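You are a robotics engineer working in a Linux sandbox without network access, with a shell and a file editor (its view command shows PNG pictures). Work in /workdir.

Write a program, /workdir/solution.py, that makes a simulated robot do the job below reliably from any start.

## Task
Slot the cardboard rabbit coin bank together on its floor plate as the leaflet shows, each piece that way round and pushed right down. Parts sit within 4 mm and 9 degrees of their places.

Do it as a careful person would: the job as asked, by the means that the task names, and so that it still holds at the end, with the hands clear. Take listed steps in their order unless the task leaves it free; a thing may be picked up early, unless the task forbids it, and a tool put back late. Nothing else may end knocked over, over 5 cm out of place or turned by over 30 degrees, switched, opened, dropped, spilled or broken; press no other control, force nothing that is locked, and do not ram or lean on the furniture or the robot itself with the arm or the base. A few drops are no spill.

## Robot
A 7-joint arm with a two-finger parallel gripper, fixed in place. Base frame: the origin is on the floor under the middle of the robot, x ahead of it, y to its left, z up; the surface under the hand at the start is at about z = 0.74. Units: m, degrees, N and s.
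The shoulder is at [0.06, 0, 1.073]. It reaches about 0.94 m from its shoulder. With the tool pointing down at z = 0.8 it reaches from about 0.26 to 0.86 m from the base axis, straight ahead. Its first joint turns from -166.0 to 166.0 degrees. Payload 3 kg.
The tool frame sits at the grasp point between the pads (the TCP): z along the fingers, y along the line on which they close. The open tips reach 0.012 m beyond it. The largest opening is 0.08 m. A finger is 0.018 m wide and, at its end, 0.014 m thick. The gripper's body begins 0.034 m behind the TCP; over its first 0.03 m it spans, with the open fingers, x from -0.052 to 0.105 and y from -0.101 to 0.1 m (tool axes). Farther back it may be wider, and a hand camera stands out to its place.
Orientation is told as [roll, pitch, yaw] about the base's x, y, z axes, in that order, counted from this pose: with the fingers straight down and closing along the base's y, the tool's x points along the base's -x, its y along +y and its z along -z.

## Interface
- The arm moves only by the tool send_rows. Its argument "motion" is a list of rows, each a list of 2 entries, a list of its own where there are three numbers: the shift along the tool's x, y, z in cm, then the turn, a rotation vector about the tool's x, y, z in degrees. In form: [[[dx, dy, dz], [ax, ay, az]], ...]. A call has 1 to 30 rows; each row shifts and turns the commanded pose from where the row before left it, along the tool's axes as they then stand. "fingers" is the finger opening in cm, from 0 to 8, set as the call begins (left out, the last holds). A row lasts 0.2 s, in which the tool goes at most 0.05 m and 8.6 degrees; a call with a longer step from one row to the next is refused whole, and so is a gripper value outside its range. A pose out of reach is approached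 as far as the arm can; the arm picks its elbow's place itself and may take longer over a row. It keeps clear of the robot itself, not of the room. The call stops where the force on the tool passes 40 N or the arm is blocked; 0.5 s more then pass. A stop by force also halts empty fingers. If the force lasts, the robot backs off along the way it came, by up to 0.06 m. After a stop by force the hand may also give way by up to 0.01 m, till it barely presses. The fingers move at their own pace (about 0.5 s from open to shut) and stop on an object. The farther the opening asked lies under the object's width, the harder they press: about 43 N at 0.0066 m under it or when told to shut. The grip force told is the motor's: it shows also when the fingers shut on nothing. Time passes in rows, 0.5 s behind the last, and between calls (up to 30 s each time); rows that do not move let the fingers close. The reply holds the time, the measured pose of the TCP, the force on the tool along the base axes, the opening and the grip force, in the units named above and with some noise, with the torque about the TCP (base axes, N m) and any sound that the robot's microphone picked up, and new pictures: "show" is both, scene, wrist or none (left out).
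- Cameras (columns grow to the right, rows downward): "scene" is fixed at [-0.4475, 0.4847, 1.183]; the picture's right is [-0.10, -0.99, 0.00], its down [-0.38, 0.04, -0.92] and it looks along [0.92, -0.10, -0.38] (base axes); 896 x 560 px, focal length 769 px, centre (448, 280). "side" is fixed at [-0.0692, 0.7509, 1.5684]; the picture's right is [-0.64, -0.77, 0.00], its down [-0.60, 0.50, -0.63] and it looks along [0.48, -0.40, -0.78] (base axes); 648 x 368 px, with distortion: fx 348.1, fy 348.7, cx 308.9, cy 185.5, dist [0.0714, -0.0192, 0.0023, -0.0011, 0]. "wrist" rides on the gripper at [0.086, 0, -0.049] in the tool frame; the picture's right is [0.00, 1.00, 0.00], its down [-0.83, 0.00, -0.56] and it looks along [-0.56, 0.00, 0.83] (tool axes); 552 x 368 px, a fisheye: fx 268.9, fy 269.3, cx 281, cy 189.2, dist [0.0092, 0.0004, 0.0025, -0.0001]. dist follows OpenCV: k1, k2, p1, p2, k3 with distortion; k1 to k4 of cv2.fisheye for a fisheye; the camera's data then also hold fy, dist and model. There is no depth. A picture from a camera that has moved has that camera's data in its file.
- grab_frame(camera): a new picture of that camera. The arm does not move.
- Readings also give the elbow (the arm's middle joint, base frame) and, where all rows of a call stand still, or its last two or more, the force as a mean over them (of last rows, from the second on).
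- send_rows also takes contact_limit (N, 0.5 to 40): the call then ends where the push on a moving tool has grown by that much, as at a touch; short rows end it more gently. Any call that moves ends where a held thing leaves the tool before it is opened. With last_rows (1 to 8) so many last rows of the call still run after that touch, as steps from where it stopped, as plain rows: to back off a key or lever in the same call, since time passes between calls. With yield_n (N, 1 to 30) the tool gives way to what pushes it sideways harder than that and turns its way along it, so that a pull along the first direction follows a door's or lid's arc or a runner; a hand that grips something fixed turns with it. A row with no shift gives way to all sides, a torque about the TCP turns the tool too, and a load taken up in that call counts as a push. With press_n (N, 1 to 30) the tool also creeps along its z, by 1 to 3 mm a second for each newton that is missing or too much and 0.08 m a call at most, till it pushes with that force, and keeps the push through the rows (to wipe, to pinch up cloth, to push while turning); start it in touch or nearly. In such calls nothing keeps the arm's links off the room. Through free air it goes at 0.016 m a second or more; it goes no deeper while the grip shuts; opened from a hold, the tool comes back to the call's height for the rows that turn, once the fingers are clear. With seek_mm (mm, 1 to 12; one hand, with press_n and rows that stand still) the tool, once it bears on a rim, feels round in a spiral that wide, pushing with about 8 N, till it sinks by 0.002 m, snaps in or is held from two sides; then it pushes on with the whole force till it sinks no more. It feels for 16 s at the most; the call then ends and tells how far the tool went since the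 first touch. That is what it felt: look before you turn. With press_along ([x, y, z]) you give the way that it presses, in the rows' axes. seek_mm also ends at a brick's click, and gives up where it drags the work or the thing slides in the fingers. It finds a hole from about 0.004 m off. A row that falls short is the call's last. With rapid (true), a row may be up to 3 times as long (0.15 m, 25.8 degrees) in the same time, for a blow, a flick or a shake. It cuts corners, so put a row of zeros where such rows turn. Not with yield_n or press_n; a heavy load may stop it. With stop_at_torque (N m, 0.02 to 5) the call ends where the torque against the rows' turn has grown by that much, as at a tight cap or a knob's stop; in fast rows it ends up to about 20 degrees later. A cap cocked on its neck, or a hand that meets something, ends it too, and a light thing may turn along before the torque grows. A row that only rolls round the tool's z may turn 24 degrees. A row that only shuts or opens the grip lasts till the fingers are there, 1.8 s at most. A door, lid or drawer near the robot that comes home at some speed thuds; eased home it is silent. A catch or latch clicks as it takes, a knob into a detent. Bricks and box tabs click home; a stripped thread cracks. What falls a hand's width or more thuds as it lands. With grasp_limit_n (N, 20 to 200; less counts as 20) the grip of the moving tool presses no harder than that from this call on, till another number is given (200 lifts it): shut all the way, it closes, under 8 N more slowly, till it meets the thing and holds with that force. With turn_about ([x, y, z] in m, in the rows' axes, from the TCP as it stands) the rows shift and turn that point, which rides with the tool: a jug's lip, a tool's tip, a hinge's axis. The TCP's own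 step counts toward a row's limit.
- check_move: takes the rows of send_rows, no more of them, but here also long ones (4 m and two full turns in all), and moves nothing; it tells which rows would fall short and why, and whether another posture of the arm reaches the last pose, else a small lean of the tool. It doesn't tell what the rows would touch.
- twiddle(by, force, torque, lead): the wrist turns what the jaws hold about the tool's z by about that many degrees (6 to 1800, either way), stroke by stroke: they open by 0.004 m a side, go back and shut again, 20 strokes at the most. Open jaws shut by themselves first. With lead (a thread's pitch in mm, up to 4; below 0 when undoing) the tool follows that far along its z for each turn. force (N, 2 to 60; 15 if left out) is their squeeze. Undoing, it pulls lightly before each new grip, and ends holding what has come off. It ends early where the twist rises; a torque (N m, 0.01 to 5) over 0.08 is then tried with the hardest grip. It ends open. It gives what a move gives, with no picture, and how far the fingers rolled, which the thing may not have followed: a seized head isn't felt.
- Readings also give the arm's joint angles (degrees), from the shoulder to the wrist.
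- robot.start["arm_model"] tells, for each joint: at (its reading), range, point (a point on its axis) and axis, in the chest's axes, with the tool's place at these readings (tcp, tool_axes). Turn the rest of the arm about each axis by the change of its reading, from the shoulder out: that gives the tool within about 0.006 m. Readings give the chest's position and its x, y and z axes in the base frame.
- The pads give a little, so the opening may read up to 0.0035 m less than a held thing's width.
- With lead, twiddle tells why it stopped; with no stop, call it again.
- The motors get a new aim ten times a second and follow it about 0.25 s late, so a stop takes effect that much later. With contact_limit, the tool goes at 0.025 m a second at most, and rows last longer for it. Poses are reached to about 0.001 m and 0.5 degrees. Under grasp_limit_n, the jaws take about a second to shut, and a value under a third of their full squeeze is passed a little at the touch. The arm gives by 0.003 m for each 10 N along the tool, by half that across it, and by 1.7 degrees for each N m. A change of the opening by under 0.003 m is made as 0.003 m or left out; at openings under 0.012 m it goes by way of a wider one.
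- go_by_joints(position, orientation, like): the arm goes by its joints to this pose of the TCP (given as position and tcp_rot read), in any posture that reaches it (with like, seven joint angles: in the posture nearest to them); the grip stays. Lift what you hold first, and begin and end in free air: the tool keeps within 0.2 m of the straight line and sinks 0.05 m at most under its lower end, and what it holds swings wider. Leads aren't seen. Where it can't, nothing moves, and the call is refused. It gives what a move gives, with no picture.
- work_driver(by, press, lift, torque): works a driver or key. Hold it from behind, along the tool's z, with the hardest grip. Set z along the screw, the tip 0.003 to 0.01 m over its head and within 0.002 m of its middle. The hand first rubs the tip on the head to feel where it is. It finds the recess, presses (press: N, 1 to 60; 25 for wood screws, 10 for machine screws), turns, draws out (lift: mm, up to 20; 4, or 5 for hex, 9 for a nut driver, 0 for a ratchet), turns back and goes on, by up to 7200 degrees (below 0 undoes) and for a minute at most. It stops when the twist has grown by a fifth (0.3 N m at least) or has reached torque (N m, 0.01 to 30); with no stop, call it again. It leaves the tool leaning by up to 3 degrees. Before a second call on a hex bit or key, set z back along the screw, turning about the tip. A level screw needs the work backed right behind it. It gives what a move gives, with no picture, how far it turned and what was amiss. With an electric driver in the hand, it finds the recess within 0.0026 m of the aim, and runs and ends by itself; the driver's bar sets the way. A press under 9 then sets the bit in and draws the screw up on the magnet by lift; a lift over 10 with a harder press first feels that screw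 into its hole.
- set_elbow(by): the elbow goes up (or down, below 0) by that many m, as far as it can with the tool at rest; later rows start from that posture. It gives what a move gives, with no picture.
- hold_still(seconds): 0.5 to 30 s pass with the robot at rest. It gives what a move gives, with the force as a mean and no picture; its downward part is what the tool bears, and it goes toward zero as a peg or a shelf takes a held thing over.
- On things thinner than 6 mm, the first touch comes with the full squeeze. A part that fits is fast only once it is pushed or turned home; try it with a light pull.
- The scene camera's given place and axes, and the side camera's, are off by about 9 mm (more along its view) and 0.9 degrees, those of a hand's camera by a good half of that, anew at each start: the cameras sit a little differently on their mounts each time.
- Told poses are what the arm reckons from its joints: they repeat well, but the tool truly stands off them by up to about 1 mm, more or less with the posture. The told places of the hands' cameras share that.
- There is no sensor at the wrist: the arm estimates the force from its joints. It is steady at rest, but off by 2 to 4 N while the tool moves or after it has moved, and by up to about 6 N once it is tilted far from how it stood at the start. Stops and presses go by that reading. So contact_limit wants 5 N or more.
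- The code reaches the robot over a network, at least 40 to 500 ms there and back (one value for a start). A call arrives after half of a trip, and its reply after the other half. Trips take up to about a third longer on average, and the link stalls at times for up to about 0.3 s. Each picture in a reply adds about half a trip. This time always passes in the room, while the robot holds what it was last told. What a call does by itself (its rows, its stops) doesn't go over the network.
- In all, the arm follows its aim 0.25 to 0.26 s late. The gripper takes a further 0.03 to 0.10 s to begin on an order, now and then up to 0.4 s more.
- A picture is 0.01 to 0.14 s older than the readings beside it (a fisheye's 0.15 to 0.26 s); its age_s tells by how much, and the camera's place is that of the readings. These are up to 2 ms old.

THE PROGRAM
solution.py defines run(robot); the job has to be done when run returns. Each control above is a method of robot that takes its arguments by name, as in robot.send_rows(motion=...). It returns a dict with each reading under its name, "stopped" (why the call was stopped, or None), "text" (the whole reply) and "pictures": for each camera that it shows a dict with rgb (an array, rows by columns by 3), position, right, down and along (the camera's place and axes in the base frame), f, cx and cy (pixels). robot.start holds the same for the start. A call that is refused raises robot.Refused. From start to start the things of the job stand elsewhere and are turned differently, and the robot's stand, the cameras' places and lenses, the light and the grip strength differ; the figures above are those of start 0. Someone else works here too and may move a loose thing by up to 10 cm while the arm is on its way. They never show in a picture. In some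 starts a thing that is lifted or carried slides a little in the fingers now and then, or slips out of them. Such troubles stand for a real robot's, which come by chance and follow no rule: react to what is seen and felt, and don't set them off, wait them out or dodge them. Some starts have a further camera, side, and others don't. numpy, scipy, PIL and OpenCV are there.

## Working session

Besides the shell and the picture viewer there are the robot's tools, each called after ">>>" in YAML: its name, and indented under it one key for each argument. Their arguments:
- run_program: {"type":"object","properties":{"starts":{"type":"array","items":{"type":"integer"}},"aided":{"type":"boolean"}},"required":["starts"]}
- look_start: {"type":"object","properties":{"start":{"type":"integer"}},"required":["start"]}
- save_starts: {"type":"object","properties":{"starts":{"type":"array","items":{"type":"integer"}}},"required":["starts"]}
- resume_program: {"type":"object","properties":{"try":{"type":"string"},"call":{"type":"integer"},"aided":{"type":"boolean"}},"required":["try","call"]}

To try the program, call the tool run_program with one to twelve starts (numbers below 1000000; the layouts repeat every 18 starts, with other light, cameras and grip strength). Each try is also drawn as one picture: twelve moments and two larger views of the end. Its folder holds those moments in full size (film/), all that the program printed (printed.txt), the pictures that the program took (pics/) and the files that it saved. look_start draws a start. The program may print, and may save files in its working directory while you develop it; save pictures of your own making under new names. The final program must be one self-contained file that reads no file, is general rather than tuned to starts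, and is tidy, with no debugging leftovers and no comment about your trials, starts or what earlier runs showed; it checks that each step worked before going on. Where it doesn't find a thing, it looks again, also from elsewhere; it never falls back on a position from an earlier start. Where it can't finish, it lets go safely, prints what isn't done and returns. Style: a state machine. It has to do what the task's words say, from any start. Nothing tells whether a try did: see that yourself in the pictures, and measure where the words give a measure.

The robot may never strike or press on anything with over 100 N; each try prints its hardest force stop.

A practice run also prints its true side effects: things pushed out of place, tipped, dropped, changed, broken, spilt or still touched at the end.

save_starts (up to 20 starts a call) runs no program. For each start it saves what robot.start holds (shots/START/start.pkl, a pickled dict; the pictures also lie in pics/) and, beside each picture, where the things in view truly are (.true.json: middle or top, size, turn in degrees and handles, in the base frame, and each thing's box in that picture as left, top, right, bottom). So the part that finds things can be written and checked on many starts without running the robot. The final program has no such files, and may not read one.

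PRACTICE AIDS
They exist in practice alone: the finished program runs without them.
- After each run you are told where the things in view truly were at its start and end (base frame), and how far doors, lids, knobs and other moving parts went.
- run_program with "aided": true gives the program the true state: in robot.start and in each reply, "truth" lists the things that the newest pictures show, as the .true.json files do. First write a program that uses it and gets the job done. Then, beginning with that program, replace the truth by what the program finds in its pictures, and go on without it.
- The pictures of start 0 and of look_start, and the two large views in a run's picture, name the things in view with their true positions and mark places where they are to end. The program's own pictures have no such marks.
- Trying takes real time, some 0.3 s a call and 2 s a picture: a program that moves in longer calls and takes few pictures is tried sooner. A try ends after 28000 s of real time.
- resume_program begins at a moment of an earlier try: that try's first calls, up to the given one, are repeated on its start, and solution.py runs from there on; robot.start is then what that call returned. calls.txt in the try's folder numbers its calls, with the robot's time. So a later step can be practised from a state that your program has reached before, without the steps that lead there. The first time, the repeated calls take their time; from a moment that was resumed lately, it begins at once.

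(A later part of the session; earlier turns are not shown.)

```bash
cd /workdir && cat src/a_head.py src/b_parts.py src/c_view.py src/d_arm.py
```

```text
"""Slots the cardboard rabbit coin bank together on its floor plate.

Lengths are in mm and angles in degrees. Poses are 4x4 matrices. The board
frame has its origin on the gridded board under the middle of the floor plate,
x along the board (the rabbit looks toward -x), y away from the robot, z up.
A piece's own frame has its outline in the x-z plane.
"""
from dataclasses import dataclass
from itertools import product

import cv2
import numpy as np
from scipy.spatial.transform import Rotation

inv = np.linalg.inv
norm = np.linalg.norm


# ---------------------------------------------------------------- poses

def shift(x=0.0, y=0.0, z=0.0):
    pose = np.eye(4)
    pose[:3, 3] = x, y, z
    return pose


def turn(x=0.0, y=0.0, z=0.0):
    pose = np.eye(4)
    pose[:3, :3] = Rotation.from_rotvec([x, y, z], degrees=True).as_matrix()
    return pose


def twist(six):
    """The pose of a shift and a rotation vector."""
    return shift(*six[:3]) @ turn(*six[3:6])


def untwist(pose):
    return np.r_[pose[:3, 3], Rotation.from_matrix(pose[:3, :3]).as_rotvec(degrees=True)]


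def apply(pose, points):
    return np.asarray(points, float) @ pose[:3, :3].T + pose[:3, 3]


def gap(a, b):
    """How far two poses lie apart: a length and an angle."""
    six = untwist(inv(a) @ b)
    return norm(six[:3]), norm(six[3:])


def unit(vectors):
    return vectors / np.maximum(norm(vectors, axis=-1, keepdims=True), 1e-9)


def solve(misfit, start, spread, scale=np.inf, rounds=5):
    """Robust least squares. Each unknown is drawn toward 0 as far as its `spread` is small."""
    x = np.array(start, float)
    for _ in range(rounds):
        off = misfit(x)
        slope = np.stack([(misfit(x + step) - off) / 1e-3 for step in 1e-3 * np.eye(len(x))], 1)
        weighted = slope.T / (1 + (off / scale) ** 2)
        pull = 1 / np.square(spread, dtype=float) * np.ones(len(x))
        x -= np.linalg.solve(weighted @ slope + np.diag(pull), weighted @ off + pull * x)
    return x


# ---------------------------------------------------------------- the kit

CARD = 4.0
PLATE_HALF = (88, 65)
PLATE_TOP = 8.0
RASTER, RASTER_REACH = 0.5, 130


def by_faces(x, z, lean=0, heading=0):
    """A grip across the card. The heading tells on which side the hand's camera is."""
    return shift(x, 0, z) @ turn(y=lean) @ turn(z=heading) @ turn(x=180)


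class Kind:
    """A shape of the kit. `span` is the width between the fingers, `entry` the
    height over its seat from which a piece may touch others on its way down."""

    def __init__(self, name, outline, mirrored=False, grips=(), span=CARD, entry=0.0, drop=0.0):
        self.name, self.grips, self.span, self.entry, self.drop = name, grips, span, entry, drop
        corners = np.array([pair.split(",") for pair in outline.split()], float)
        self.corners = np.vstack([corners, corners[::-1] * (-1, 1)]) if mirrored else corners
        self.mirrored = mirrored
        self.raster = np.zeros((int(2 * RASTER_REACH / RASTER),) * 2, np.uint8)
        cv2.fillPoly(self.raster, [np.int32(16 * (self.corners + RASTER_REACH) / RASTER)], 1, shift=4)
        points, tangents = [], []
        for a, b in zip(self.corners, np.roll(self.corners, -1, 0)):
            count = round(norm(b - a) / 2)
            points += [a + (b - a) * (k + 0.5) / count for k in range(count)]
            tangents += [unit(b - a)] * count
        self.rim = np.insert(points, 1, 0, axis=1)
        self.along = np.insert(tangents, 1, 0, axis=1)
        self.outward = np.cross((0, 1, 0), self.along)

    def covers(self, points):
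        """Whether points of the piece's plane lie within its outline."""
        cells = np.clip(np.rint((points[..., ::2] + RASTER_REACH) / RASTER), 0, len(self.raster) - 1).astype(int)
        return self.raster[cells[..., 1], cells[..., 0]] > 0


PLATE = Kind("floor plate", "64,-65 73,-63.2 81,-58 86.2,-50 88,-41 88,41 86.2,50 81,58 73,63.2 64,65", True)
FLANK = Kind(
    "flank",
    """-47,0 -20,0 -20,-5 -17.5,-7.5 17.5,-7.5 20,-5 20,0 45,0 48.3,0.5 51,2 56.5,7.5 60.5,14 63,21 64,29
    62.9,37 60.3,44 56.3,50.3 52.6,54 52,55.5 52,59 51,62.5 48.8,65 45.5,66 42,66 40.2,63 40.2,33 35.8,33
    35.8,63 34,66 10,66 10,70.5 8,73 -8,73 -10,70.5 -10,66 -34,66 -35.8,63 -35.8,33 -40.2,33 -40.2,63
    -42,66 -45,66 -48.5,65 -51,62.5 -52,59 -52,5 -51.3,2.5 -49.5,0.7""",
    grips=[by_faces(0, 68), by_faces(10, 64, 20), by_faces(22, 64, 40)], entry=7.5)
CHEST = Kind(
    "chest",
    """23,0 24.8,3 24.8,33 29.2,33 29.2,3 31,0 59,0 62,1.5 63,4 63,24 62,26.5 59,28 56,28 54.2,25 54.2,14
    49.8,14 49.8,25 48,28 46,28 46,60 44.5,63 41,64 39.2,61 39.2,51 34.8,51 34.8,61 33,64 31,64 31,68 27,72
    14,72 14,106 12.5,109 10,110 4,110 2.2,107 2.2,95""",
    True, [by_faces(0, 104)], entry=66)
RUMP = Kind(
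    "rump",
    """23,0 24.8,3 24.8,33 29.2,33 29.2,3 31,0 39,0 42,1.5 43,4 43,52 42,63 39.3,71.5 35.3,79 29.5,85.7
    22.5,90.7 14.5,94 4,96 2.2,93 2.2,85.3""",
    True, [by_faces(0, 92), by_faces(0, 92, -20), by_faces(-10, 90, -40)], entry=66)
BACK = Kind(
    "back",
    "10.2,-24.8 10.2,-29 34,-29 35.5,-27.5 35.5,27.5 34,29 10.2,29 10.2,24.8",
    True, [turn(x=90) @ shift(-22, 0, 10.5) @ turn(z=180) @ turn(x=180)], span=58, entry=7)
TAIL = Kind(
    "tail",
    """-2.2,0 2.2,0 2.2,-19.8 4,-23 7.1,-22.9 8.4,-23.6 9.2,-26.1 11.1,-28.5 13.9,-29.7 16.1,-29.7 18.7,-28.5
    21.1,-30.3 24.9,-31.5 27.7,-30.8 29.7,-28.8 30.6,-26.1 33.9,-26.3 36.9,-25.1 38.9,-22.5 39.4,-19.8
    38.7,-16.8 41.1,-15.1 42.7,-11.3 41.4,-7.1 38.7,-4.9 39.4,-2.3 38.9,0.9 36.9,3.5 33.9,4.7 30.6,4.4
    29.6,7.2 27.4,9.2 24.9,9.7 22.1,9.1 19.4,7.5 15.2,7.5 14.6,9.2 13.6,11.2 11.7,12 -8.1,12 -10.1,11.2
    -11,9.2 -11,-11.5 -10.1,-13.6 -8.1,-14.5 -4,-14.5 -2.2,-11.5""",
    grips=[by_faces(26, 10, 30, 180)], entry=34)
FOOT = Kind(
    "foot",
    """-2.2,0 2.2,0 2.2,-11 4,-14 10.2,-14 12.5,-6.7 13.9,-0.2 13.7,3.8 12.2,7.3 9.5,10.5 6.2,12.5 2,13.8
    -2,13.8 -7,12.3 -13.5,10 -41,0.1 -44,-1.9 -45.8,-4.7 -45.7,-7.7 -43.8,-10.5 -40.5,-12.5 -36,-13.6
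    -31,-14 -4,-14 -2.2,-11""",
    grips=[by_faces(-21, 11, -30)], entry=28)
PAW = Kind(
    "paw",
    """-2.2,0 2.2,0 2.2,-19 4,-22 7,-21.9 9.3,-20.9 10.6,-19.2 11,-17.2 11,10.3 10.3,12.8 8.8,14.3 6.5,15
    -20,15.6 -21.8,12.6 -21.8,2.8 -26.2,2.8 -26.2,12.6 -28,15.7 -30.5,15.8 -34.5,14.8 -37.7,12.6 -40,9
    -41,4.8 -40.8,0.8 -39.5,-2.7 -37,-5.7 -9.5,-21.3 -7,-21.9 -4,-22 -2.2,-19""",
    grips=[by_faces(-30, 10)], entry=35)
CARROT = Kind(
    "carrot",
    """-39.2,0 -34.8,0 -34.8,-2.7 -33,-5.7 21.1,-10.5 24.6,-10 27.1,-8.5 28.9,-6.5 32.9,-6.5 34.8,-3.5 34.8,0
    39.2,0 39.2,-4 41,-7 43.6,-8.2 48.1,-9.6 53.6,-10.5 56.3,-10.2 57.7,-8.8 57.3,-7 55.1,-5 52.6,-3.5
    52.3,-2.5 53.1,-1.6 57.1,-0.2 58.7,1.8 57.1,3.9 53.1,5.3 52.3,6.3 52.8,7.3 55.4,8.8 57.5,11 57.9,12.7
    56.6,14 53.6,14.5 48.1,13.5 41.1,11.2 35.1,9.2 31.6,9.1 30.1,10 28.6,13.3 26.6,15.5 24.4,16.8 21.1,17.2
    4.6,14.8 -57.9,5.8 -60.4,4.3 -61.4,1.5 -60.4,-1.3 -57.9,-2.8 -46.9,-3.9 -46,-4.5 -45.9,-5.6 -41,-5.7
    -39.2,-2.7""",
    grips=[by_faces(22, 21, 20, 180)], entry=20, drop=5)
MUZZLE = Kind(
    "muzzle",
    """-2.2,0 2.2,0 2.2,-21.6 4,-24.6 12,-24.6 12,-20.1 13.4,-19.8 14.2,-19.1 18.7,-3.9 20.7,3.1 21.9,11.6
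    21.5,16.6 20.5,22.1 18.7,25.6 15.9,29.3 12.4,32.1 9.2,34.1 4.9,36.4 -0.1,37.8 -5.1,38.1 -10,37.1
    -11.8,34.1 -11.8,16.8 -16.2,16.8 -16.2,32.4 -17.9,35.1 -24.1,33.3 -34.1,29.3 -35.9,28.4 -37.8,25.8
    -37.8,9.9 -42.2,9.9 -42.2,22.6 -43.8,25.4 -48.1,24 -52.6,21.8 -55.9,18.8 -58.3,15.1 -59.5,11.1 -59.8,7.1
    -59.3,3.6 -57.9,-0.1 -55.6,-3.4 -52.1,-6.1 -48.1,-8 -31.1,-13.9 -19.6,-18.8 -15.1,-19.1 -13.8,-19.4
    -12.9,-21.4 -12.9,-35.9 -12.4,-37.6 -11.3,-38.7 -9.6,-39 -4,-39 -2.2,-35.9""",
    grips=[by_faces(0, 35)], entry=54)
FACE = Kind(
    "face",
    """2.2,0 2.2,-26.4 4,-29.4 8.2,-29.3 16.2,-28.3 23.2,-26.4 30.2,-23.9 35.2,-20.7 38.2,-16.7 39.6,-13.2
    39.9,-10.7 39.2,-7.2 37.7,-4.7 34.2,-1.7 32.2,-0.2 31.7,1.3 31.7,6.3 31.2,11.3 30.2,14.8 28.2,18.8
    25.9,22.8 25.9,32.3 25.2,34.8 23.7,36.7 21.7,37.6 20,37.8 18.2,34.8 18.2,25.7 13.8,25.7 13.8,34.8 12,37.8""",
    True, [by_faces(0, 38)], entry=50)
WHISKERS = Kind(
    "whiskers",
    "2.2,0 2.2,-15 4,-18 12,-18 29,-20 23,-12 36,-8 23,-3 29,4 10,3 8,12",
    True, [shift(0, 0, 9) @ turn(z=-90) @ turn(x=180)], span=58, entry=37)
EAR = Kind(
    "ear",
    """-2.2,0 2.2,0 2.2,-19 4,-22 7.1,-22 9,-21.4 10,-19.4 10,4.4 13.8,11.2 17.2,20.6 19.4,30.6 20.2,40.6
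    19.9,49.4 18.8,56.2 17.2,61.2 14.9,65.6 12.1,68.1 9.1,69 5.9,68.1 2.5,65.6 -0.9,61.2 -3.8,55.6 -6.9,48.1
    -9.4,38.8 -10.5,29.4 -10.6,21.9 -10,10.6 -10,-19.1 -9.1,-21.2 -7.1,-22 -4,-22 -2.2,-19""",
    grips=[by_faces(7, 58)], entry=34)

FLAT = turn(x=-90)


@dataclass(eq=False)
class Piece:
    """`seat` is where it belongs, `pose` where it was last seen; it slots into the pieces named in `into`."""
    name: str
    kind: Kind
    seat: np.ndarray
    into: tuple = ()
    pose: np.ndarray = None
    seated: bool = False


def leaflet():
    """The floor plate and the pieces in the order of the leaflet's steps."""
    def at(x, y, z, yaw=0):
        return shift(x, y, PLATE_TOP + z) @ turn(z=yaw)

    flanks = ("far flank", "near flank")
    return [
        Piece("floor plate", PLATE, at(0, 0, -CARD / 2) @ FLAT, pose=at(0, 0, -CARD / 2) @ FLAT, seated=True),
        Piece("far flank", FLANK, at(0, 27, 0), ("floor plate",)),
        Piece("near flank", FLANK, at(0, -27, 0), ("floor plate",)),
        Piece("chest", CHEST, at(-38, 0, 0, -90), flanks),
        Piece("rump", RUMP, at(38, 0, 0, -90), flanks),
        Piece("back", BACK, at(0, 0, 68, 180) @ FLAT, flanks),
        Piece("tail", TAIL, at(38, 0, 85.3), ("rump",)),
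        Piece("far foot", FOOT, at(-38, 52, 14), ("chest",)),
        Piece("near foot", FOOT, at(-38, -52, 14), ("chest",)),
        Piece("far paw", PAW, at(-38, 37, 51), ("chest",)),
        Piece("near paw", PAW, at(-38, -37, 51), ("chest",)),
        Piece("carrot", CARROT, at(-62, 0, 53.8, 90), ("far paw", "near paw")),
        Piece("muzzle", MUZZLE, at(-38, 0, 95), ("chest",)),
        Piece("face", FACE, at(-52, 0, 111.8, -90), ("muzzle",)),
        Piece("whiskers", WHISKERS, at(-78, 0, 104.9, -90), ("muzzle",)),
        Piece("far ear", EAR, at(-52, 16, 137.5), ("face",)),
        Piece("near ear", EAR, at(-52, -16, 137.5), ("face",)),
    ]


# ---------------------------------------------------------------- pictures

FINGER = [((-10, 10), (-1, 17), (-9, 14)), ((-11, 12), (5, 27), (-24, -5)), ((-12, 12), (10, 32), (-40, -20))]


def sample(image, pixels):
    """Values of an image at any array of pixel positions; 0 outside it."""
    flat = pixels.reshape(-1, 2).astype(np.float32)
    padded = np.resize(flat, (len(flat) // 1024 + 1, 1024, 2))
    values = cv2.remap(image, padded, None, cv2.INTER_LINEAR)
    return values.reshape((-1,) + image.shape[2:])[:len(flat)].reshape(pixels.shape[:-1] + image.shape[2:])


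def warmth(rgb):
    """Above about -0.1 on card and wood, below that on the green board and the blue table."""
    return np.log((rgb[..., 0] + 6) / (rgb[..., 1] + 6))


class View:
    """A picture. `told` is its camera in the base frame as the robot tells it,
    `pose` the camera in the board frame as far as that is known."""

    def __init__(self, picture, tool=None, opening=0.0):
        self.focal = np.array([picture["f"], picture.get("fy", picture["f"])])
        self.centre = np.array([picture["cx"], picture["cy"]])
        self.fisheye = picture["dist"] if picture.get("model") == "fisheye" else None
        self.told = shift(*1000 * np.array(picture["position"]))
        axes = np.array([picture["right"], picture["down"], picture["along"]]).T
        self.told[:3, :3] = Rotation.from_matrix(axes).as_matrix()
        self.pose = None
        rgb = picture["rgb"].astype(np.float32) + 4
        self.size = np.array(rgb.shape[1::-1])
        self.rgb = cv2.GaussianBlur(rgb, (0, 0), 0.6)
        self.grey = np.log(self.rgb).mean(2)
        red, green, blue = cv2.split(np.log(cv2.GaussianBlur(rgb, (0, 0), 1.2)))
        self.green = ((green - red > 0.1) & (green - blue > -0.03)).astype(np.float32)
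        self.board_warmth = np.median(warmth(self.rgb)[self.green > 0]) + 0.1 if self.green.any() else -0.2
        self.fingers = np.zeros_like(self.green)
        if tool is not None:
            for box in FINGER:
                for side in (-1, 1):
                    corners = (np.array(list(product(*box))) + (0, opening / 2, 0)) * (1, side, 1)
                    pixels = self.project(apply(tool, corners), self.told)
                    cv2.fillConvexPoly(self.fingers, cv2.convexHull(np.int32(pixels)), 1)

    def behind_fingers(self, pixels):
        return sample(self.fingers, pixels) > 0

    def project(self, points, pose=None):
        local = apply(inv(self.pose if pose is None else pose), points)
        xy, depth = local[..., :2], local[..., 2:]
        if self.fisheye is None:
            return self.centre + self.focal * xy / np.maximum(depth, 1)
        angle = np.arctan2(norm(xy, axis=-1, keepdims=True), depth)
        bent = angle * np.polyval(np.r_[self.fisheye[::-1], 1], angle ** 2)
        return self.centre + self.focal * unit(xy) * bent

    def shows(self, pixels, margin=6):
        inside = ((pixels > margin) & (pixels < self.size - 1 - margin)).all(-1)
        if self.fisheye is None:
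            return inside
        return inside & (norm(pixels - self.centre, axis=-1) < 1.03 * self.focal[0])

    def flatten(self, image, xs, ys, z=0.0):
        """An image laid onto a level plane of the board frame, and where it was in view."""
        pixels = self.project(np.stack(np.broadcast_arrays(xs[None], ys[:, None], z), -1))
        return sample(image, pixels), self.shows(pixels)


# ---------------------------------------------------------------- the board

GRID = 20
BOARD_X, BOARD_Y = (-410, 410), (-205, 115)


def grid_samples():
    xs = np.arange(BOARD_X[0] + 10, BOARD_X[1], GRID)
    ys = np.arange(BOARD_Y[0] + 10, BOARD_Y[1], GRID)
    rows = [(x, y + d, 0, 0, 1, 0) for x in xs for y in ys[:-1] for d in (6, 14)]
    rows += [(x + d, y, 0, 1, 0, 0) for x in xs[:-1] for y in ys for d in (6, 14)]
    return np.hsplit(np.array(rows, float), 2)


GRID_POINTS, GRID_ALONG = grid_samples()


def peak(profiles, offsets):
    """Place and height of each profile's highest peak; no height at a profile's end."""
    top = profiles.argmax(1)
    inner = np.clip(top, 1, len(offsets) - 2)
    low, mid, high = (profiles[np.arange(len(top)), inner + k] for k in (-1, 0, 1))
    part = 0.5 * (low - high) / np.minimum(low - 2 * mid + high, -1e-6)
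    return offsets[inner] + np.clip(part, -1, 1) * (offsets[1] - offsets[0]), mid * (top == inner)


def find_grid_lines(view, reach):
    """Grid points on bare board, the pixels where their lines are seen, and the lines' normals."""
    pixels = view.project(GRID_POINTS)
    along = view.project(GRID_POINTS + GRID_ALONG) - pixels
    normal = unit(along[:, ::-1] * (-1, 1))
    across = abs(((view.project(GRID_POINTS + GRID_ALONG[:, [1, 0, 2]]) - pixels) * normal).sum(1))
    keep = view.shows(pixels) & (across * GRID > 8) & (norm(along, axis=1) * GRID > 6)
    keep &= sample(cv2.erode(view.green, np.ones((7, 7))), pixels) > 0.9
    pixels, along, normal = pixels[keep], along[keep], normal[keep]
    offsets = np.arange(-reach - 2.5, reach + 2.51, 0.5)
    across = pixels[:, None] + normal[:, None] * offsets[:, None]
    profiles = np.mean([sample(view.grey, across + k * along[:, None]) for k in range(-3, 4)], 0)
    ridge = profiles[:, 5:-5] - (profiles[:, :-10] + profiles[:, 10:]) / 2
    offset, height = peak(ridge, offsets[5:-5])
    seen = height > 0.03
    return GRID_POINTS[keep][seen], (pixels + normal * offset[:, None])[seen], normal[seen], keep.sum()


def fit_grid(view, reaches=(6, 4, 2, 2)):
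    """Sets view.pose by the board's grid; tells whether the grid bears that out."""
    start = view.pose
    for reach in reaches:
        points, pixels, normals, tried = find_grid_lines(view, reach)
        if len(points) < 40:
            return False

        def misfit(six):
            return ((view.project(points, start @ twist(six)) - pixels) * normals).sum(1)

        six = solve(misfit, untwist(inv(start) @ view.pose), (20, 20, 20, 3, 3, 3), reach / 5)
        view.pose = start @ twist(six)
    good = (abs(misfit(six)) < 0.5).sum()
    view.note = (int(good), int(tried), round(float(np.median(abs(misfit(six)))), 2))  #DBG
    return good >= max(40, 0.6 * tried)


def grid_frame(view):
    """Some frame that lies on the board's grid, from the grid's two waves in the flattened picture."""
    steps = np.arange(-512, 512, 2.0)
    xs, ys = view.pose[0, 3] + steps, view.pose[1, 3] + steps
    ridge = view.grey - cv2.GaussianBlur(view.grey, (0, 0), 2.5)
    bare, shown = view.flatten(cv2.erode(view.green, np.ones((9, 9))), xs, ys)
    weight = bare * shown / (1 + (steps[None] ** 2 + steps[:, None] ** 2) / 250 ** 2) ** 2
    if weight.sum() < 300:
        return None
    lines = view.flatten(ridge, xs, ys)[0] * weight
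    power = np.fft.fftshift(abs(np.fft.fft2(lines, (2048, 2048)))).astype(np.float32)
    angle, rate = np.meshgrid(np.radians(np.arange(0, 90, 0.25)), np.linspace(0.9, 1.1, 41) / GRID)
    waves = [rate[..., None] * np.stack([np.cos(angle + a), np.sin(angle + a)], -1) for a in (0, np.pi / 2)]
    best = np.prod([sample(power, 1024 + 4096 * wave) for wave in waves], 0).argmax()
    places = np.stack(np.meshgrid(xs, ys), -1)
    origin = (places * weight[..., None]).sum((0, 1)) / weight.sum()
    for wave in (wave.reshape(-1, 2)[best] for wave in waves):
        phase = np.angle((lines * np.exp(2j * np.pi * (places - origin) @ wave)).sum())
        origin = origin + phase / (2 * np.pi) * wave / (wave @ wave)
    return shift(*origin) @ turn(z=np.degrees(angle.flat[best])) @ shift(y=-GRID_POINTS[-1, 1] % GRID - GRID)


def find_board(view):
    """Sets view.pose from a level guess of any place and heading; tells whether one pose alone fits."""
    frame = grid_frame(view)
    if frame is None:
        return False
    view.pose = inv(frame) @ view.pose
    if not fit_grid(view, (5, 4, 3, 2, 2)):
        return False
    xs, ys = np.arange(-500, 500, 5) + 2.5, np.arange(-295, 205, 5) + 2.5
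    x, y = np.meshgrid(xs, ys)
    plate = (abs(x) < PLATE_HALF[0] - 8) & (abs(y) < PLATE_HALF[1] - 5)
    board = (abs(x) < BOARD_X[1]) & (y > BOARD_Y[0]) & (y < BOARD_Y[1])
    if_green = np.select([plate, board], [-8, 1], -4).astype(np.float32)
    if_other = np.select([plate, board], [1, -0.3], 0).astype(np.float32)
    spread = np.arange(-25, 26) * GRID
    wide_xs, wide_ys = np.arange(-1000, 1000, 5) + 2.5, np.arange(-795, 705, 5) + 2.5
    on_line = shift(y=GRID_POINTS[-1, 1])
    found, options = view.pose, []
    for quarter in range(4):
        view.pose = on_line @ turn(z=90 * quarter) @ inv(on_line) @ found
        if (view.told @ inv(view.pose))[:2, 1] @ view.told[:2, 3] < 0:
            continue
        green, shown = view.flatten(view.green, wide_xs, wide_ys)
        score = (cv2.matchTemplate(green * shown, if_green, cv2.TM_CCORR)
                 + cv2.matchTemplate((1 - green) * shown, if_other, cv2.TM_CCORR))[::4, ::4]
        for index in np.argsort(-score, axis=None)[:2]:
            row, column = np.unravel_index(index, score.shape)
            options.append((score[row, column], shift(-spread[column], -spread[row]) @ view.pose))
    options.sort(key=lambda option: -option[0])
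    view.pose = options[0][1]
    view.margin = options[0][0] - options[1][0]  #DBG
    return fit_grid(view, (3, 2, 2)) and options[0][0] - options[1][0] > 150


# ---------------------------------------------------------------- the arm

FINGERS_DOWN = turn(y=180)
STILL = [[0, 0, 0], [0, 0, 0]]


class Arm:
    """Moves the tool to poses in the base frame."""

    def __init__(self, robot):
        self.robot = robot
        self.reading = robot.start
        self.aim = self.pose
        model = robot.start["arm_model"]
        chest = shift(*1000 * np.array(robot.start["chest position"]))
        chest[:3, :3] = np.transpose(robot.start["chest axes"])
        self.rest = np.array(model["at"])
        self.limits = np.array(model["range"])
        self.points = apply(chest, 1000 * np.array(model["point"]))
        self.axes = unit(np.array(model["axis"]) @ chest[:3, :3].T)
        self.rest_pose = self.pose

    @property
    def pose(self):
        pose = shift(*1000 * np.array(self.reading["position"]))
        pose[:3, :3] = Rotation.from_euler("xyz", self.reading["tcp_rot"], degrees=True).as_matrix()
        return pose @ FINGERS_DOWN

    @property
    def opening(self):
        return 1000 * self.reading["gripper_width"]

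    def forward(self, joints):
        pose = np.eye(4)
        for point, axis, angle in zip(self.points, self.axes, joints - self.rest):
            pose = pose @ shift(*point) @ turn(*angle * axis) @ shift(*-point)
        return pose @ self.rest_pose

    def split(self, pose):
        """A pose's yaw, on the branch that the last joint can reach, and the tilt that is left."""
        x, y, z, w = Rotation.from_matrix((pose @ FINGERS_DOWN)[:3, :3]).as_quat()
        middle = self.bearing(pose) - self.limits[6].mean()
        yaw = (2 * np.degrees(np.arctan2(z, w)) - middle + 180) % 360 - 180 + middle
        return yaw, untwist(turn(z=-yaw) @ pose @ FINGERS_DOWN)[3:]

    def bearing(self, pose):
        x, y, _ = pose[:3, 3] - self.points[1]
        return np.degrees(np.arctan2(y, x))

    def posture(self, pose):
        """Joint angles for a pose with the elbow up, and how far they stay from limits and full stretch."""
        bearing = self.bearing(pose)
        easy = np.array([bearing, 20, 0, 100, 0, 60, bearing - self.split(pose)[0]])

        def misfit(change):
            return untwist(inv(pose) @ self.forward(easy + change)) * (1, 1, 1, 5, 5, 5)

        change = np.zeros(7)
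        for spread in (0.1, 0.3, 1, 3):
            change = solve(misfit, change, spread * np.array([3, 3, 1, 3, 3, 3, 3]), rounds=3)
        joints = easy + change
        room = min((joints - self.limits[:, 0]).min(), (self.limits[:, 1] - joints).min(), joints[3] - 42)
        return joints, room if norm(misfit(change)) < 2 else -90

    def send(self, rows, **options):
        self.reading = self.robot.send_rows(motion=rows, **options)
        return self.reading["stopped"]

    def move(self, *legs, **options):
        """Goes straight from pose to pose, each leg given as (pose, mm a row); tells why it was stopped, if it was."""
        path = [self.aim]
        for goal, step in legs:
            origin = path[-1]
            (yaw0, tilt0), (yaw1, tilt1) = self.split(origin), self.split(goal)
            way = goal[:3, 3] - origin[:3, 3]
            swing = np.hypot(yaw1 - yaw0, norm(tilt1 - tilt0))
            count = int(np.ceil(max(norm(way) / step, swing / 7.5) - 1e-3))
            for part in np.arange(1, count + 1) / max(count, 1):
                path.append(shift(*origin[:3, 3] + part * way) @ turn(z=yaw0 + part * (yaw1 - yaw0))
                            @ turn(*tilt0 + part * (tilt1 - tilt0)) @ FINGERS_DOWN)
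        steps = [untwist(inv(a) @ b) for a, b in zip(path, path[1:])]
        rows = [[(six[:3] / 10).tolist(), six[3:].tolist()] for six in steps]
        show = options.pop("show", "none")
        if show != "none" or not rows:
            rows.append(STILL)
        for first in range(0, len(rows), 30):
            if self.send(rows[first:first + 30], show=show if first + 30 >= len(rows) else "none", **options):
                break
        length, angle = gap(self.pose, path[-1])
        pressing = "contact_limit" in options
        if self.reading["stopped"] or (not pressing and (length > 2.5 or angle > 1.5)):
            self.aim = self.pose
        else:
            self.aim = path[-1]
        return self.reading["stopped"]

    def unwind(self):
        """Brings the elbow back up where it has wandered; needs free air round the hand."""
        joints = self.posture(self.aim)[0]
        orientation = Rotation.from_matrix((self.aim @ FINGERS_DOWN)[:3, :3]).as_euler("xyz", degrees=True)
        self.reading = self.robot.go_by_joints(position=(self.aim[:3, 3] / 1000).tolist(),
                                               orientation=orientation.tolist(), like=joints.tolist())
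```

```bash
cd /workdir && cat src/e_fit.py src/f_find.py src/g_job.py
```

```text
# ---------------------------------------------------------------- outlines in pictures

def hidden(points, eye, bodies):
    """Which points are hidden from the eye by bodies, given as (kind, pose)."""
    out = np.zeros(len(points), bool)
    for kind, pose in bodies:
        origin, rays = apply(inv(pose), eye), (points - eye) @ pose[:3, :3]
        for face in (-CARD / 2, CARD / 2):
            part = (face - origin[1]) / np.where(abs(rays[:, 1]) < 1e-6, 1e-6, rays[:, 1])
            out |= (part > 0) & (part < 1) & kind.covers(origin + rays * part[:, None])
    return out


def silhouette(view, kind, pose, others, floor):
    """The points of a piece's outline that a view shows against what lies behind:
    in the piece's frame, as pixels, and the pixels' tangents and outward normals."""
    eye = apply(inv(pose), view.pose[:3, 3])
    wall_shown = ((eye - kind.rim) * kind.outward).sum(1) > 0
    rows = []
    for side in (-1, 1):
        edge = wall_shown != (side * eye[1] > CARD / 2)
        points = kind.rim[edge] + (0, side * CARD / 2, 0)
        rows.append(np.stack([points, points + kind.along[edge], points + 0.7 * (kind.outward[edge] + (0, side, 0))]))
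    points, ahead, beside = np.concatenate(rows, 1)
    placed = apply(pose, points)
    pixels = view.project(placed)
    tangent = view.project(apply(pose, ahead)) - pixels
    normal = unit(tangent[:, ::-1] * (-1, 1))
    normal *= np.sign(((view.project(apply(pose, beside)) - pixels) * normal).sum(1))[:, None]
    keep = view.shows(pixels) & ~view.behind_fingers(pixels) & (placed[:, 2] > floor)
    keep &= norm(tangent, axis=1) * norm(placed - view.pose[:3, 3], axis=1) > 0.3 * view.focal[0]
    keep &= ~hidden(apply(pose, beside), view.pose[:3, 3], [(kind, pose), *others])
    return points[keep], pixels[keep], tangent[keep], normal[keep]


def find_edges(view, pixels, tangent, normal, reach):
    """How far along each normal the clearest edge lies, and how clear it is."""
    offsets = np.arange(-reach - 1.5, reach + 1.51, 0.5)
    across = pixels[:, None] + normal[:, None] * offsets[:, None]
    colours = np.mean([sample(view.rgb, across + k * tangent[:, None]) for k in (-1, 0, 1)], 0)
    inner, outer = colours[:, :-4], colours[:, 4:]
    contrast = norm(outer - inner, axis=2) / (norm(colours, axis=2).mean(1, keepdims=True) + 10)
    cooling = warmth(inner) - warmth(outer)
    return peak(np.sqrt(contrast * np.maximum(cooling, 0) + 0.05 * contrast ** 2), offsets[2:-2])


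def fit_outline(views, kind, guess, spread, others=(), floor=-np.inf, reaches=(4, 3, 2, 1.5)):
    """The pose near the guess at which a piece's outline lies on edges in the
    views, and the share of the outline that then does."""
    six = np.zeros(6)
    for reach in reaches:
        found, tried = [], 0
        for view in views:
            points, pixels, tangent, normal = silhouette(view, kind, guess @ twist(six), others, floor)
            if len(points):
                offset, clear = find_edges(view, pixels, tangent, normal, reach)
                seen = clear > CLEAR_EDGE
                found.append((view, points[seen], (pixels + normal * offset[:, None])[seen], normal[seen]))
                tried += len(points)
        if tried < 12:
            return guess, 0.0

        def misfit(six):
            pose = guess @ twist(six)
            return np.concatenate([((view.project(apply(pose, points)) - pixels) * normal).sum(1)
                                   for view, points, pixels, normal in found])

        six = solve(misfit, six, spread, reach / 3, rounds=3)
    return guess @ twist(six), (abs(misfit(six)) < 0.8).sum() / tried


CLEAR_EDGE = 0.04


def solid(views, points):
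    """How surely something stands at each point: two views show it, and none sees the board or table through it."""
    sure, count = np.ones(points.shape[:-1], np.float32), 0
    for view in views:
        pixels = view.project(points)
        shown = view.shows(pixels) & ~view.behind_fingers(pixels)
        shown &= norm(points - view.pose[:3, 3], axis=-1) < 480
        warm = np.clip((sample(warmth(view.rgb), pixels) - view.board_warmth) / 0.25, 0, 1)
        sure = np.minimum(sure, np.where(shown, warm, 1))
        count = count + shown
    return sure * (count >= 2)


def stencil(inside):
    """Weights that give 1 on a solid shape with nothing round it."""
    ring = (cv2.dilate(np.uint8(inside), np.ones((7, 7))) > 0) & ~inside
    return inside / inside.sum() - ring / ring.sum()


def standing_places(views, kinds):
    """Likely poses of pieces that stand upright along the board: (score, kind, pose)."""
    xs, ys, zs = np.arange(-420, 420, 2.0), np.arange(*BOARD_Y, 2.0), np.arange(12, 120, 2.0)
    space = np.stack([solid(views, np.stack(np.broadcast_arrays(xs, y, zs[:, None]), -1)) for y in ys])
    space -= 0.25 * (np.roll(space, 5, 0) + np.roll(space, -5, 0))
    waves = np.fft.rfft(space)
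    window = np.stack(np.broadcast_arrays(np.fft.ifftshift(xs), 0, zs[:, None]), -1)
    for kind in kinds:
        for yaw, pitch in product((0,) if kind.mirrored else (0, 180), (-15, 0, 15)):
            pose = turn(z=yaw) @ turn(y=pitch)
            pose = shift(z=HOLDER_FLOOR - apply(pose, kind.rim)[:, 2].min()) @ pose
            weights = np.fft.rfft(stencil(kind.covers(apply(inv(pose), window)))).conj()
            score = np.fft.irfft(np.einsum("yzk,zk->yk", waves, weights))
            for row, column in summits(score):
                yield score[row, column], kind, shift(xs[column], ys[row]) @ pose


def summits(score, least=0.3):
    score = np.float32(score)
    return np.argwhere((score == cv2.dilate(score, np.ones((11, 11)))) & (score > least))


HOLDER_FLOOR = 2.0


# ---------------------------------------------------------------- the job

FAST, SLOW, CREEP = 45, 8, 3
BOARD_HEIGHT = 747
STANDING = (2, 0.3, 0.15, 0.3, 1, 0.3)
LYING = (2, 0.15, 2, 0.3, 3, 0.3)
SEATED = (0.3, 0.3, 0.3, 1, 1, 3)
PROBES = [(0, 0), (0, 0.7), (0, -0.7), (1.5, 0), (-1.5, 0), (0, 1.5), (0, -1.5),
          (1.5, 1.5), (-1.5, -1.5), (1.5, -1.5), (-1.5, 1.5)]


class Surprise(Exception):
    """Something did not go as planned; the job goes on in the state that deals with it."""


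def upright(heading):
    return turn(z=heading) @ turn(x=180)


def raised(pose, height):
    return shift(z=max(height - pose[2, 3], 0)) @ pose


def middle(kind, pose):
    return apply(pose, (kind.rim.min(0) + kind.rim.max(0)) / 2)


class Job:
    """The state machine. Each state is a method that returns the next one."""

    def __init__(self, robot):
        self.robot, self.arm = robot, Arm(robot)
        self.pieces = leaflet()
        self.camera = inv(self.arm.pose) @ View(robot.start["pictures"]["wrist"]).told
        self.mount = np.eye(4)
        self.board = None
        self.drawn = 0.0
        self.piece = self.grip = self.hold = None

    def run(self):
        state = self.locate
        while state:
            state = state()

    # ------------------------------------------------------------ moving and looking

    @property
    def here(self):
        return inv(self.board) @ self.arm.pose

    @property
    def aim(self):
        return inv(self.board) @ self.arm.aim

    def bodies(self, but=None):
        return [(piece.kind, piece.pose) for piece in self.pieces if piece.pose is not None and piece is not but]

    def room(self, pose):
        return self.arm.posture(self.board @ pose)[1]

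    def go(self, *legs, **options):
        return self.arm.move(*[(self.board @ pose, step) for pose, step in legs], **options)

    def clear_height(self, goal):
        """How high the tool has to be to pass over all that stands near its way."""
        way = np.linspace(self.here[:2, 3], goal[:2, 3], 12)
        top = 115 if any(piece.pose is None for piece in self.pieces) else 40
        for kind, pose in self.bodies(self.piece if self.hold is not None else None):
            rim = apply(pose, kind.rim)
            if norm(rim[::8, None, :2] - way, axis=2).min() < 140:
                top = max(top, rim[:, 2].max())
        hanging = 14
        if self.hold is not None:
            hanging = max(hanging, goal[2, 3] - apply(goal @ self.hold, self.piece.kind.rim)[:, 2].min())
        return top + hanging + 25

    def way_to(self, goal):
        height = self.clear_height(goal)
        return [(raised(self.aim, height), FAST), (raised(goal, height), FAST), (goal, FAST)]

    def picture(self):
        view = View(self.arm.reading["pictures"]["wrist"], self.arm.pose, self.arm.opening)
        view.pose = inv(self.board) @ view.told @ self.mount
        return view

    def look(self, *legs, **options):
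        """Moves, takes a picture and sets the board's place by it."""
        stopped = self.go(*legs, show="wrist", **options)
        view = self.picture()
        if stopped or not fit_grid(view):
            raise Surprise(stopped or "the board is not where it was")
        self.board = view.told @ self.mount @ inv(view.pose)
        return view

    def eye(self, place, heading, target=None):
        """The tool's pose with the camera at a place; with a target, leaned halfway toward it."""
        pose = upright(heading)
        if target is not None:
            axis = np.cross((pose @ self.camera)[:3, 2], unit(np.subtract(target, place)))
            pose = turn(*np.degrees(axis) * 0.8) @ pose
        return shift(*place - (pose @ self.camera @ self.mount)[:3, 3]) @ pose

    def reachable(self, poses):
        return max(poses, key=lambda pose: min(self.room(pose), 8))

    # ------------------------------------------------------------ finding the board and the kit

    def locate(self):
        view = View(self.robot.start["pictures"]["wrist"])
        view.pose = shift(z=-BOARD_HEIGHT) @ view.told
        if not find_board(view):
            raise Surprise("no board")
        self.board = view.told @ inv(view.pose)
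        return self.calibrate

    def overview(self, place, heading, target=None):
        self.go(*self.way_to(self.eye(place, heading, target)), show="wrist")
        view = self.picture()
        return view if find_board(view) else None

    def calibrate(self):
        views = [self.overview(*eye) for eye in (
            ((-40, -170, 270), -150, None), ((0, -140, 300), -90, (0, -130, 0)),
            ((0, -230, 260), -90, (0, 40, 0)), ((40, -170, 270), -30, None))]
        views = [view for view in views if view]

        def misfit(x):
            return np.concatenate([
                untwist(inv(self.board @ twist(x[6:]) @ view.pose) @ view.told @ twist(x[:6])) * (1, 1, 1, 5, 5, 5)
                for view in views])

        x = solve(misfit, np.zeros(12), 100)
        self.mount, self.board = twist(x[:6]), self.board @ twist(x[6:])
        return self.draw_nearer

    def slide_board(self, by):
        spot = shift(0, -120, 12) @ upright(-90)
        self.look(*self.way_to(shift(z=20) @ spot), fingers=8)
        self.go((shift(z=-3) @ spot, CREEP), contact_limit=8)
        self.arm.send([STILL] * 8, press_n=22)
        self.arm.aim = self.arm.pose
        self.go((shift(y=by) @ self.aim, CREEP), press_n=22)
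        self.arm.aim = self.arm.pose
        self.go((shift(z=30) @ self.aim, SLOW))
        before = self.board
        view = self.overview((0, -200, 280), -90, (0, -60, 0))
        self.board = view.told @ self.mount @ inv(view.pose)
        self.drawn -= (inv(before) @ self.board)[1, 3]

    def draw_nearer(self):
        too_far = -apply(inv(self.board), self.arm.points[1])[1] - 645
        if too_far > 5:
            self.slide_board(-min(too_far, 45))
        return self.survey

    def survey(self):
        eyes = [[((70 * side, -40, 280), heading, (230 * side, -60, 20))] for side, heading in ()]
        for side, heading in ((-1, 0), (1, 180)):
            far = [((170 * side, y, 230), heading, (240 * side, -90, 20)) for y in (70, 40, 10, -20)]
            near = [((240 * side, y, 240), -90, (240 * side, -20, 20)) for y in (-220, -190)]
            eyes += [far, near] if side < 0 else [near, far]
        views = [self.look(*self.way_to(self.reachable([self.eye(*eye) for eye in options]))) for options in eyes[::-1]]
        self.find_pieces(views)
        return self.choose

    # ------------------------------------------------------------ one piece

    def choose(self):
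        self.piece = next((piece for piece in self.pieces if not piece.seated), None)
        if self.piece is None:
            return self.push_back
        if abs(self.arm.reading["joint angles"][2]) > 40:
            self.go((raised(self.aim, self.clear_height(self.aim) + 50), FAST))
            self.arm.unwind()
        piece = self.piece
        self.grip = max(piece.kind.grips, key=lambda grip: min(
            self.room(shift(z=60) @ piece.pose @ grip), self.room(piece.pose @ grip), self.room(piece.seat @ grip), 8))
        return self.inspect

    def inspect(self):
        piece = self.piece
        toward = (piece.pose @ self.grip)[:3, 0]
        heading = np.degrees(np.arctan2(toward[1], toward[0]))
        centre = middle(piece.kind, piece.pose)
        if piece.kind.span > CARD:
            places = [centre + apply(turn(z=heading), (130, 0, 140))]
        else:
            places = [centre + apply(turn(z=heading), (60, 0, 140)) + (0, -np.sign(centre[1] + 40) * 130, 0)]
        eye = self.eye(places[0], heading)
        view = self.look(*self.way_to(raised(eye, self.clear_height(eye))), fingers=self.wide / 10)
        lying = piece.kind is BACK
        pose, share = fit_outline([view], piece.kind, piece.pose, LYING if lying else STANDING,
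                                  self.bodies(piece), 0 if lying else 14)
        self.note("inspect", piece.pose, pose, share)  #DBG
        if share < 0.35:
            raise Surprise("not where it was")
        piece.pose = pose
        return self.grasp

    @property
    def wide(self):
        return self.piece.kind.span + 11.5

    def grasp(self):
        piece = self.piece
        self.look(*self.way_to(shift(z=25) @ piece.pose @ self.grip))
        if self.go((piece.pose @ self.grip, SLOW), contact_limit=10):
            raise Surprise("met something")
        self.gripped = self.look(fingers=0, grasp_limit_n=20 if piece.kind.span > CARD else 200)
        if not -3.6 < self.arm.opening - piece.kind.span < 1:
            raise Surprise("not in the fingers")
        off = untwist(inv(self.here) @ piece.pose @ self.grip)
        self.hold = twist(off * (1, 0, 1, 0, 1, 0)) @ inv(self.grip)
        return self.carry

    def place(self):
        """The piece's seat as the pieces that it slots into really stand."""
        piece, planned, real = self.piece, [], []
        for other in self.pieces:
            if other.name in piece.into:
                foot = apply(other.seat, apply(inv(other.seat), piece.seat[:3, 3]) * (1, 0, 1))
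                joint = [foot, foot + (0, 0, piece.kind.entry)]
                planned += list(apply(inv(piece.seat), joint))
                real += list(apply(other.pose @ inv(other.seat), joint))
        six = solve(lambda six: (apply(piece.seat @ twist(six), planned) - real).ravel(), np.zeros(6), 20, rounds=2)
        return piece.seat @ twist(six)

    def over_place(self, height, aside=(0, 0)):
        """The tool's pose that holds the piece on its way in, at a height over its place."""
        place = self.place()
        axes = (place @ inv(self.piece.seat))[:3, :3]
        aside = self.piece.seat[:3, :3] @ (aside[0], aside[1], 0) if self.piece.kind is not BACK else np.r_[aside, 0]
        return shift(*axes @ (aside + (0, 0, height))) @ place @ inv(self.hold)

    def carry(self):
        lifted = shift(z=25) @ self.aim
        goal = self.over_place(self.piece.kind.entry + 10)
        height = self.clear_height(goal)
        self.look((lifted, SLOW), (raised(lifted, height), FAST), (raised(goal, height), FAST), (goal, 25))
        if self.arm.opening < self.piece.kind.span - 3.6:
            raise Surprise("lost")
        return self.insert

    def insert(self):
        kind = self.piece.kind
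        height, end = kind.entry, kind.drop or -2
        for aside in PROBES:
            self.go((self.over_place(height + 3, aside), SLOW))
            self.go((self.over_place(end, aside), CREEP), contact_limit=10)
            height = self.here[2, 3] - self.over_place(0)[2, 3]
            self.note("insert", self.over_place(0, aside), self.here, height)  #DBG
            if height < kind.drop + 2.2:
                return self.release
            self.go((self.over_place(height + 3, aside), SLOW))
        raise Surprise("blocked")

    def release(self):
        piece = self.piece
        place = self.place()
        self.go((self.over_place(piece.kind.drop), SLOW))
        self.go(fingers=(piece.kind.span + (8 if piece.kind.span > CARD else 4.5)) / 10)
        self.hold, piece.pose = None, place
        self.go((shift(z=30) @ self.aim, SLOW))
        return self.verify

    def verify(self):
        piece = self.piece
        x, _, z = middle(piece.kind, piece.seat)
        views = []
        for side in (-1, 1) if self.next_x() > 0 else (1, -1):
            eye = self.eye(np.array([x + 100 * side, -150, z + 160]), -90)
            views.append(self.look(*self.way_to(raised(eye, self.clear_height(eye)))))
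        piece.seated = True
        for other in self.pieces[1:]:
            if other.seated:
                pose, share = fit_outline(views, other.kind, other.pose, SEATED, self.bodies(other), PLATE_TOP + 1)
                self.note("verify " + other.name, other.seat, pose, share)  #DBG
                if share > 0.4 and other.kind in (PAW, MUZZLE, FACE):
                    other.pose = pose
                elif other is piece:
                    other.pose = other.seat if other.kind in (FLANK, CHEST, RUMP) else pose
        return self.choose

    def next_x(self):
        waiting = [piece for piece in self.pieces if not piece.seated and piece is not self.piece]
        return waiting[0].pose[0, 3] if waiting else 0

    def push_back(self):
        if self.drawn:
            self.slide_board(self.drawn)
        self.go((raised(self.aim, 330), FAST))
        return None
```

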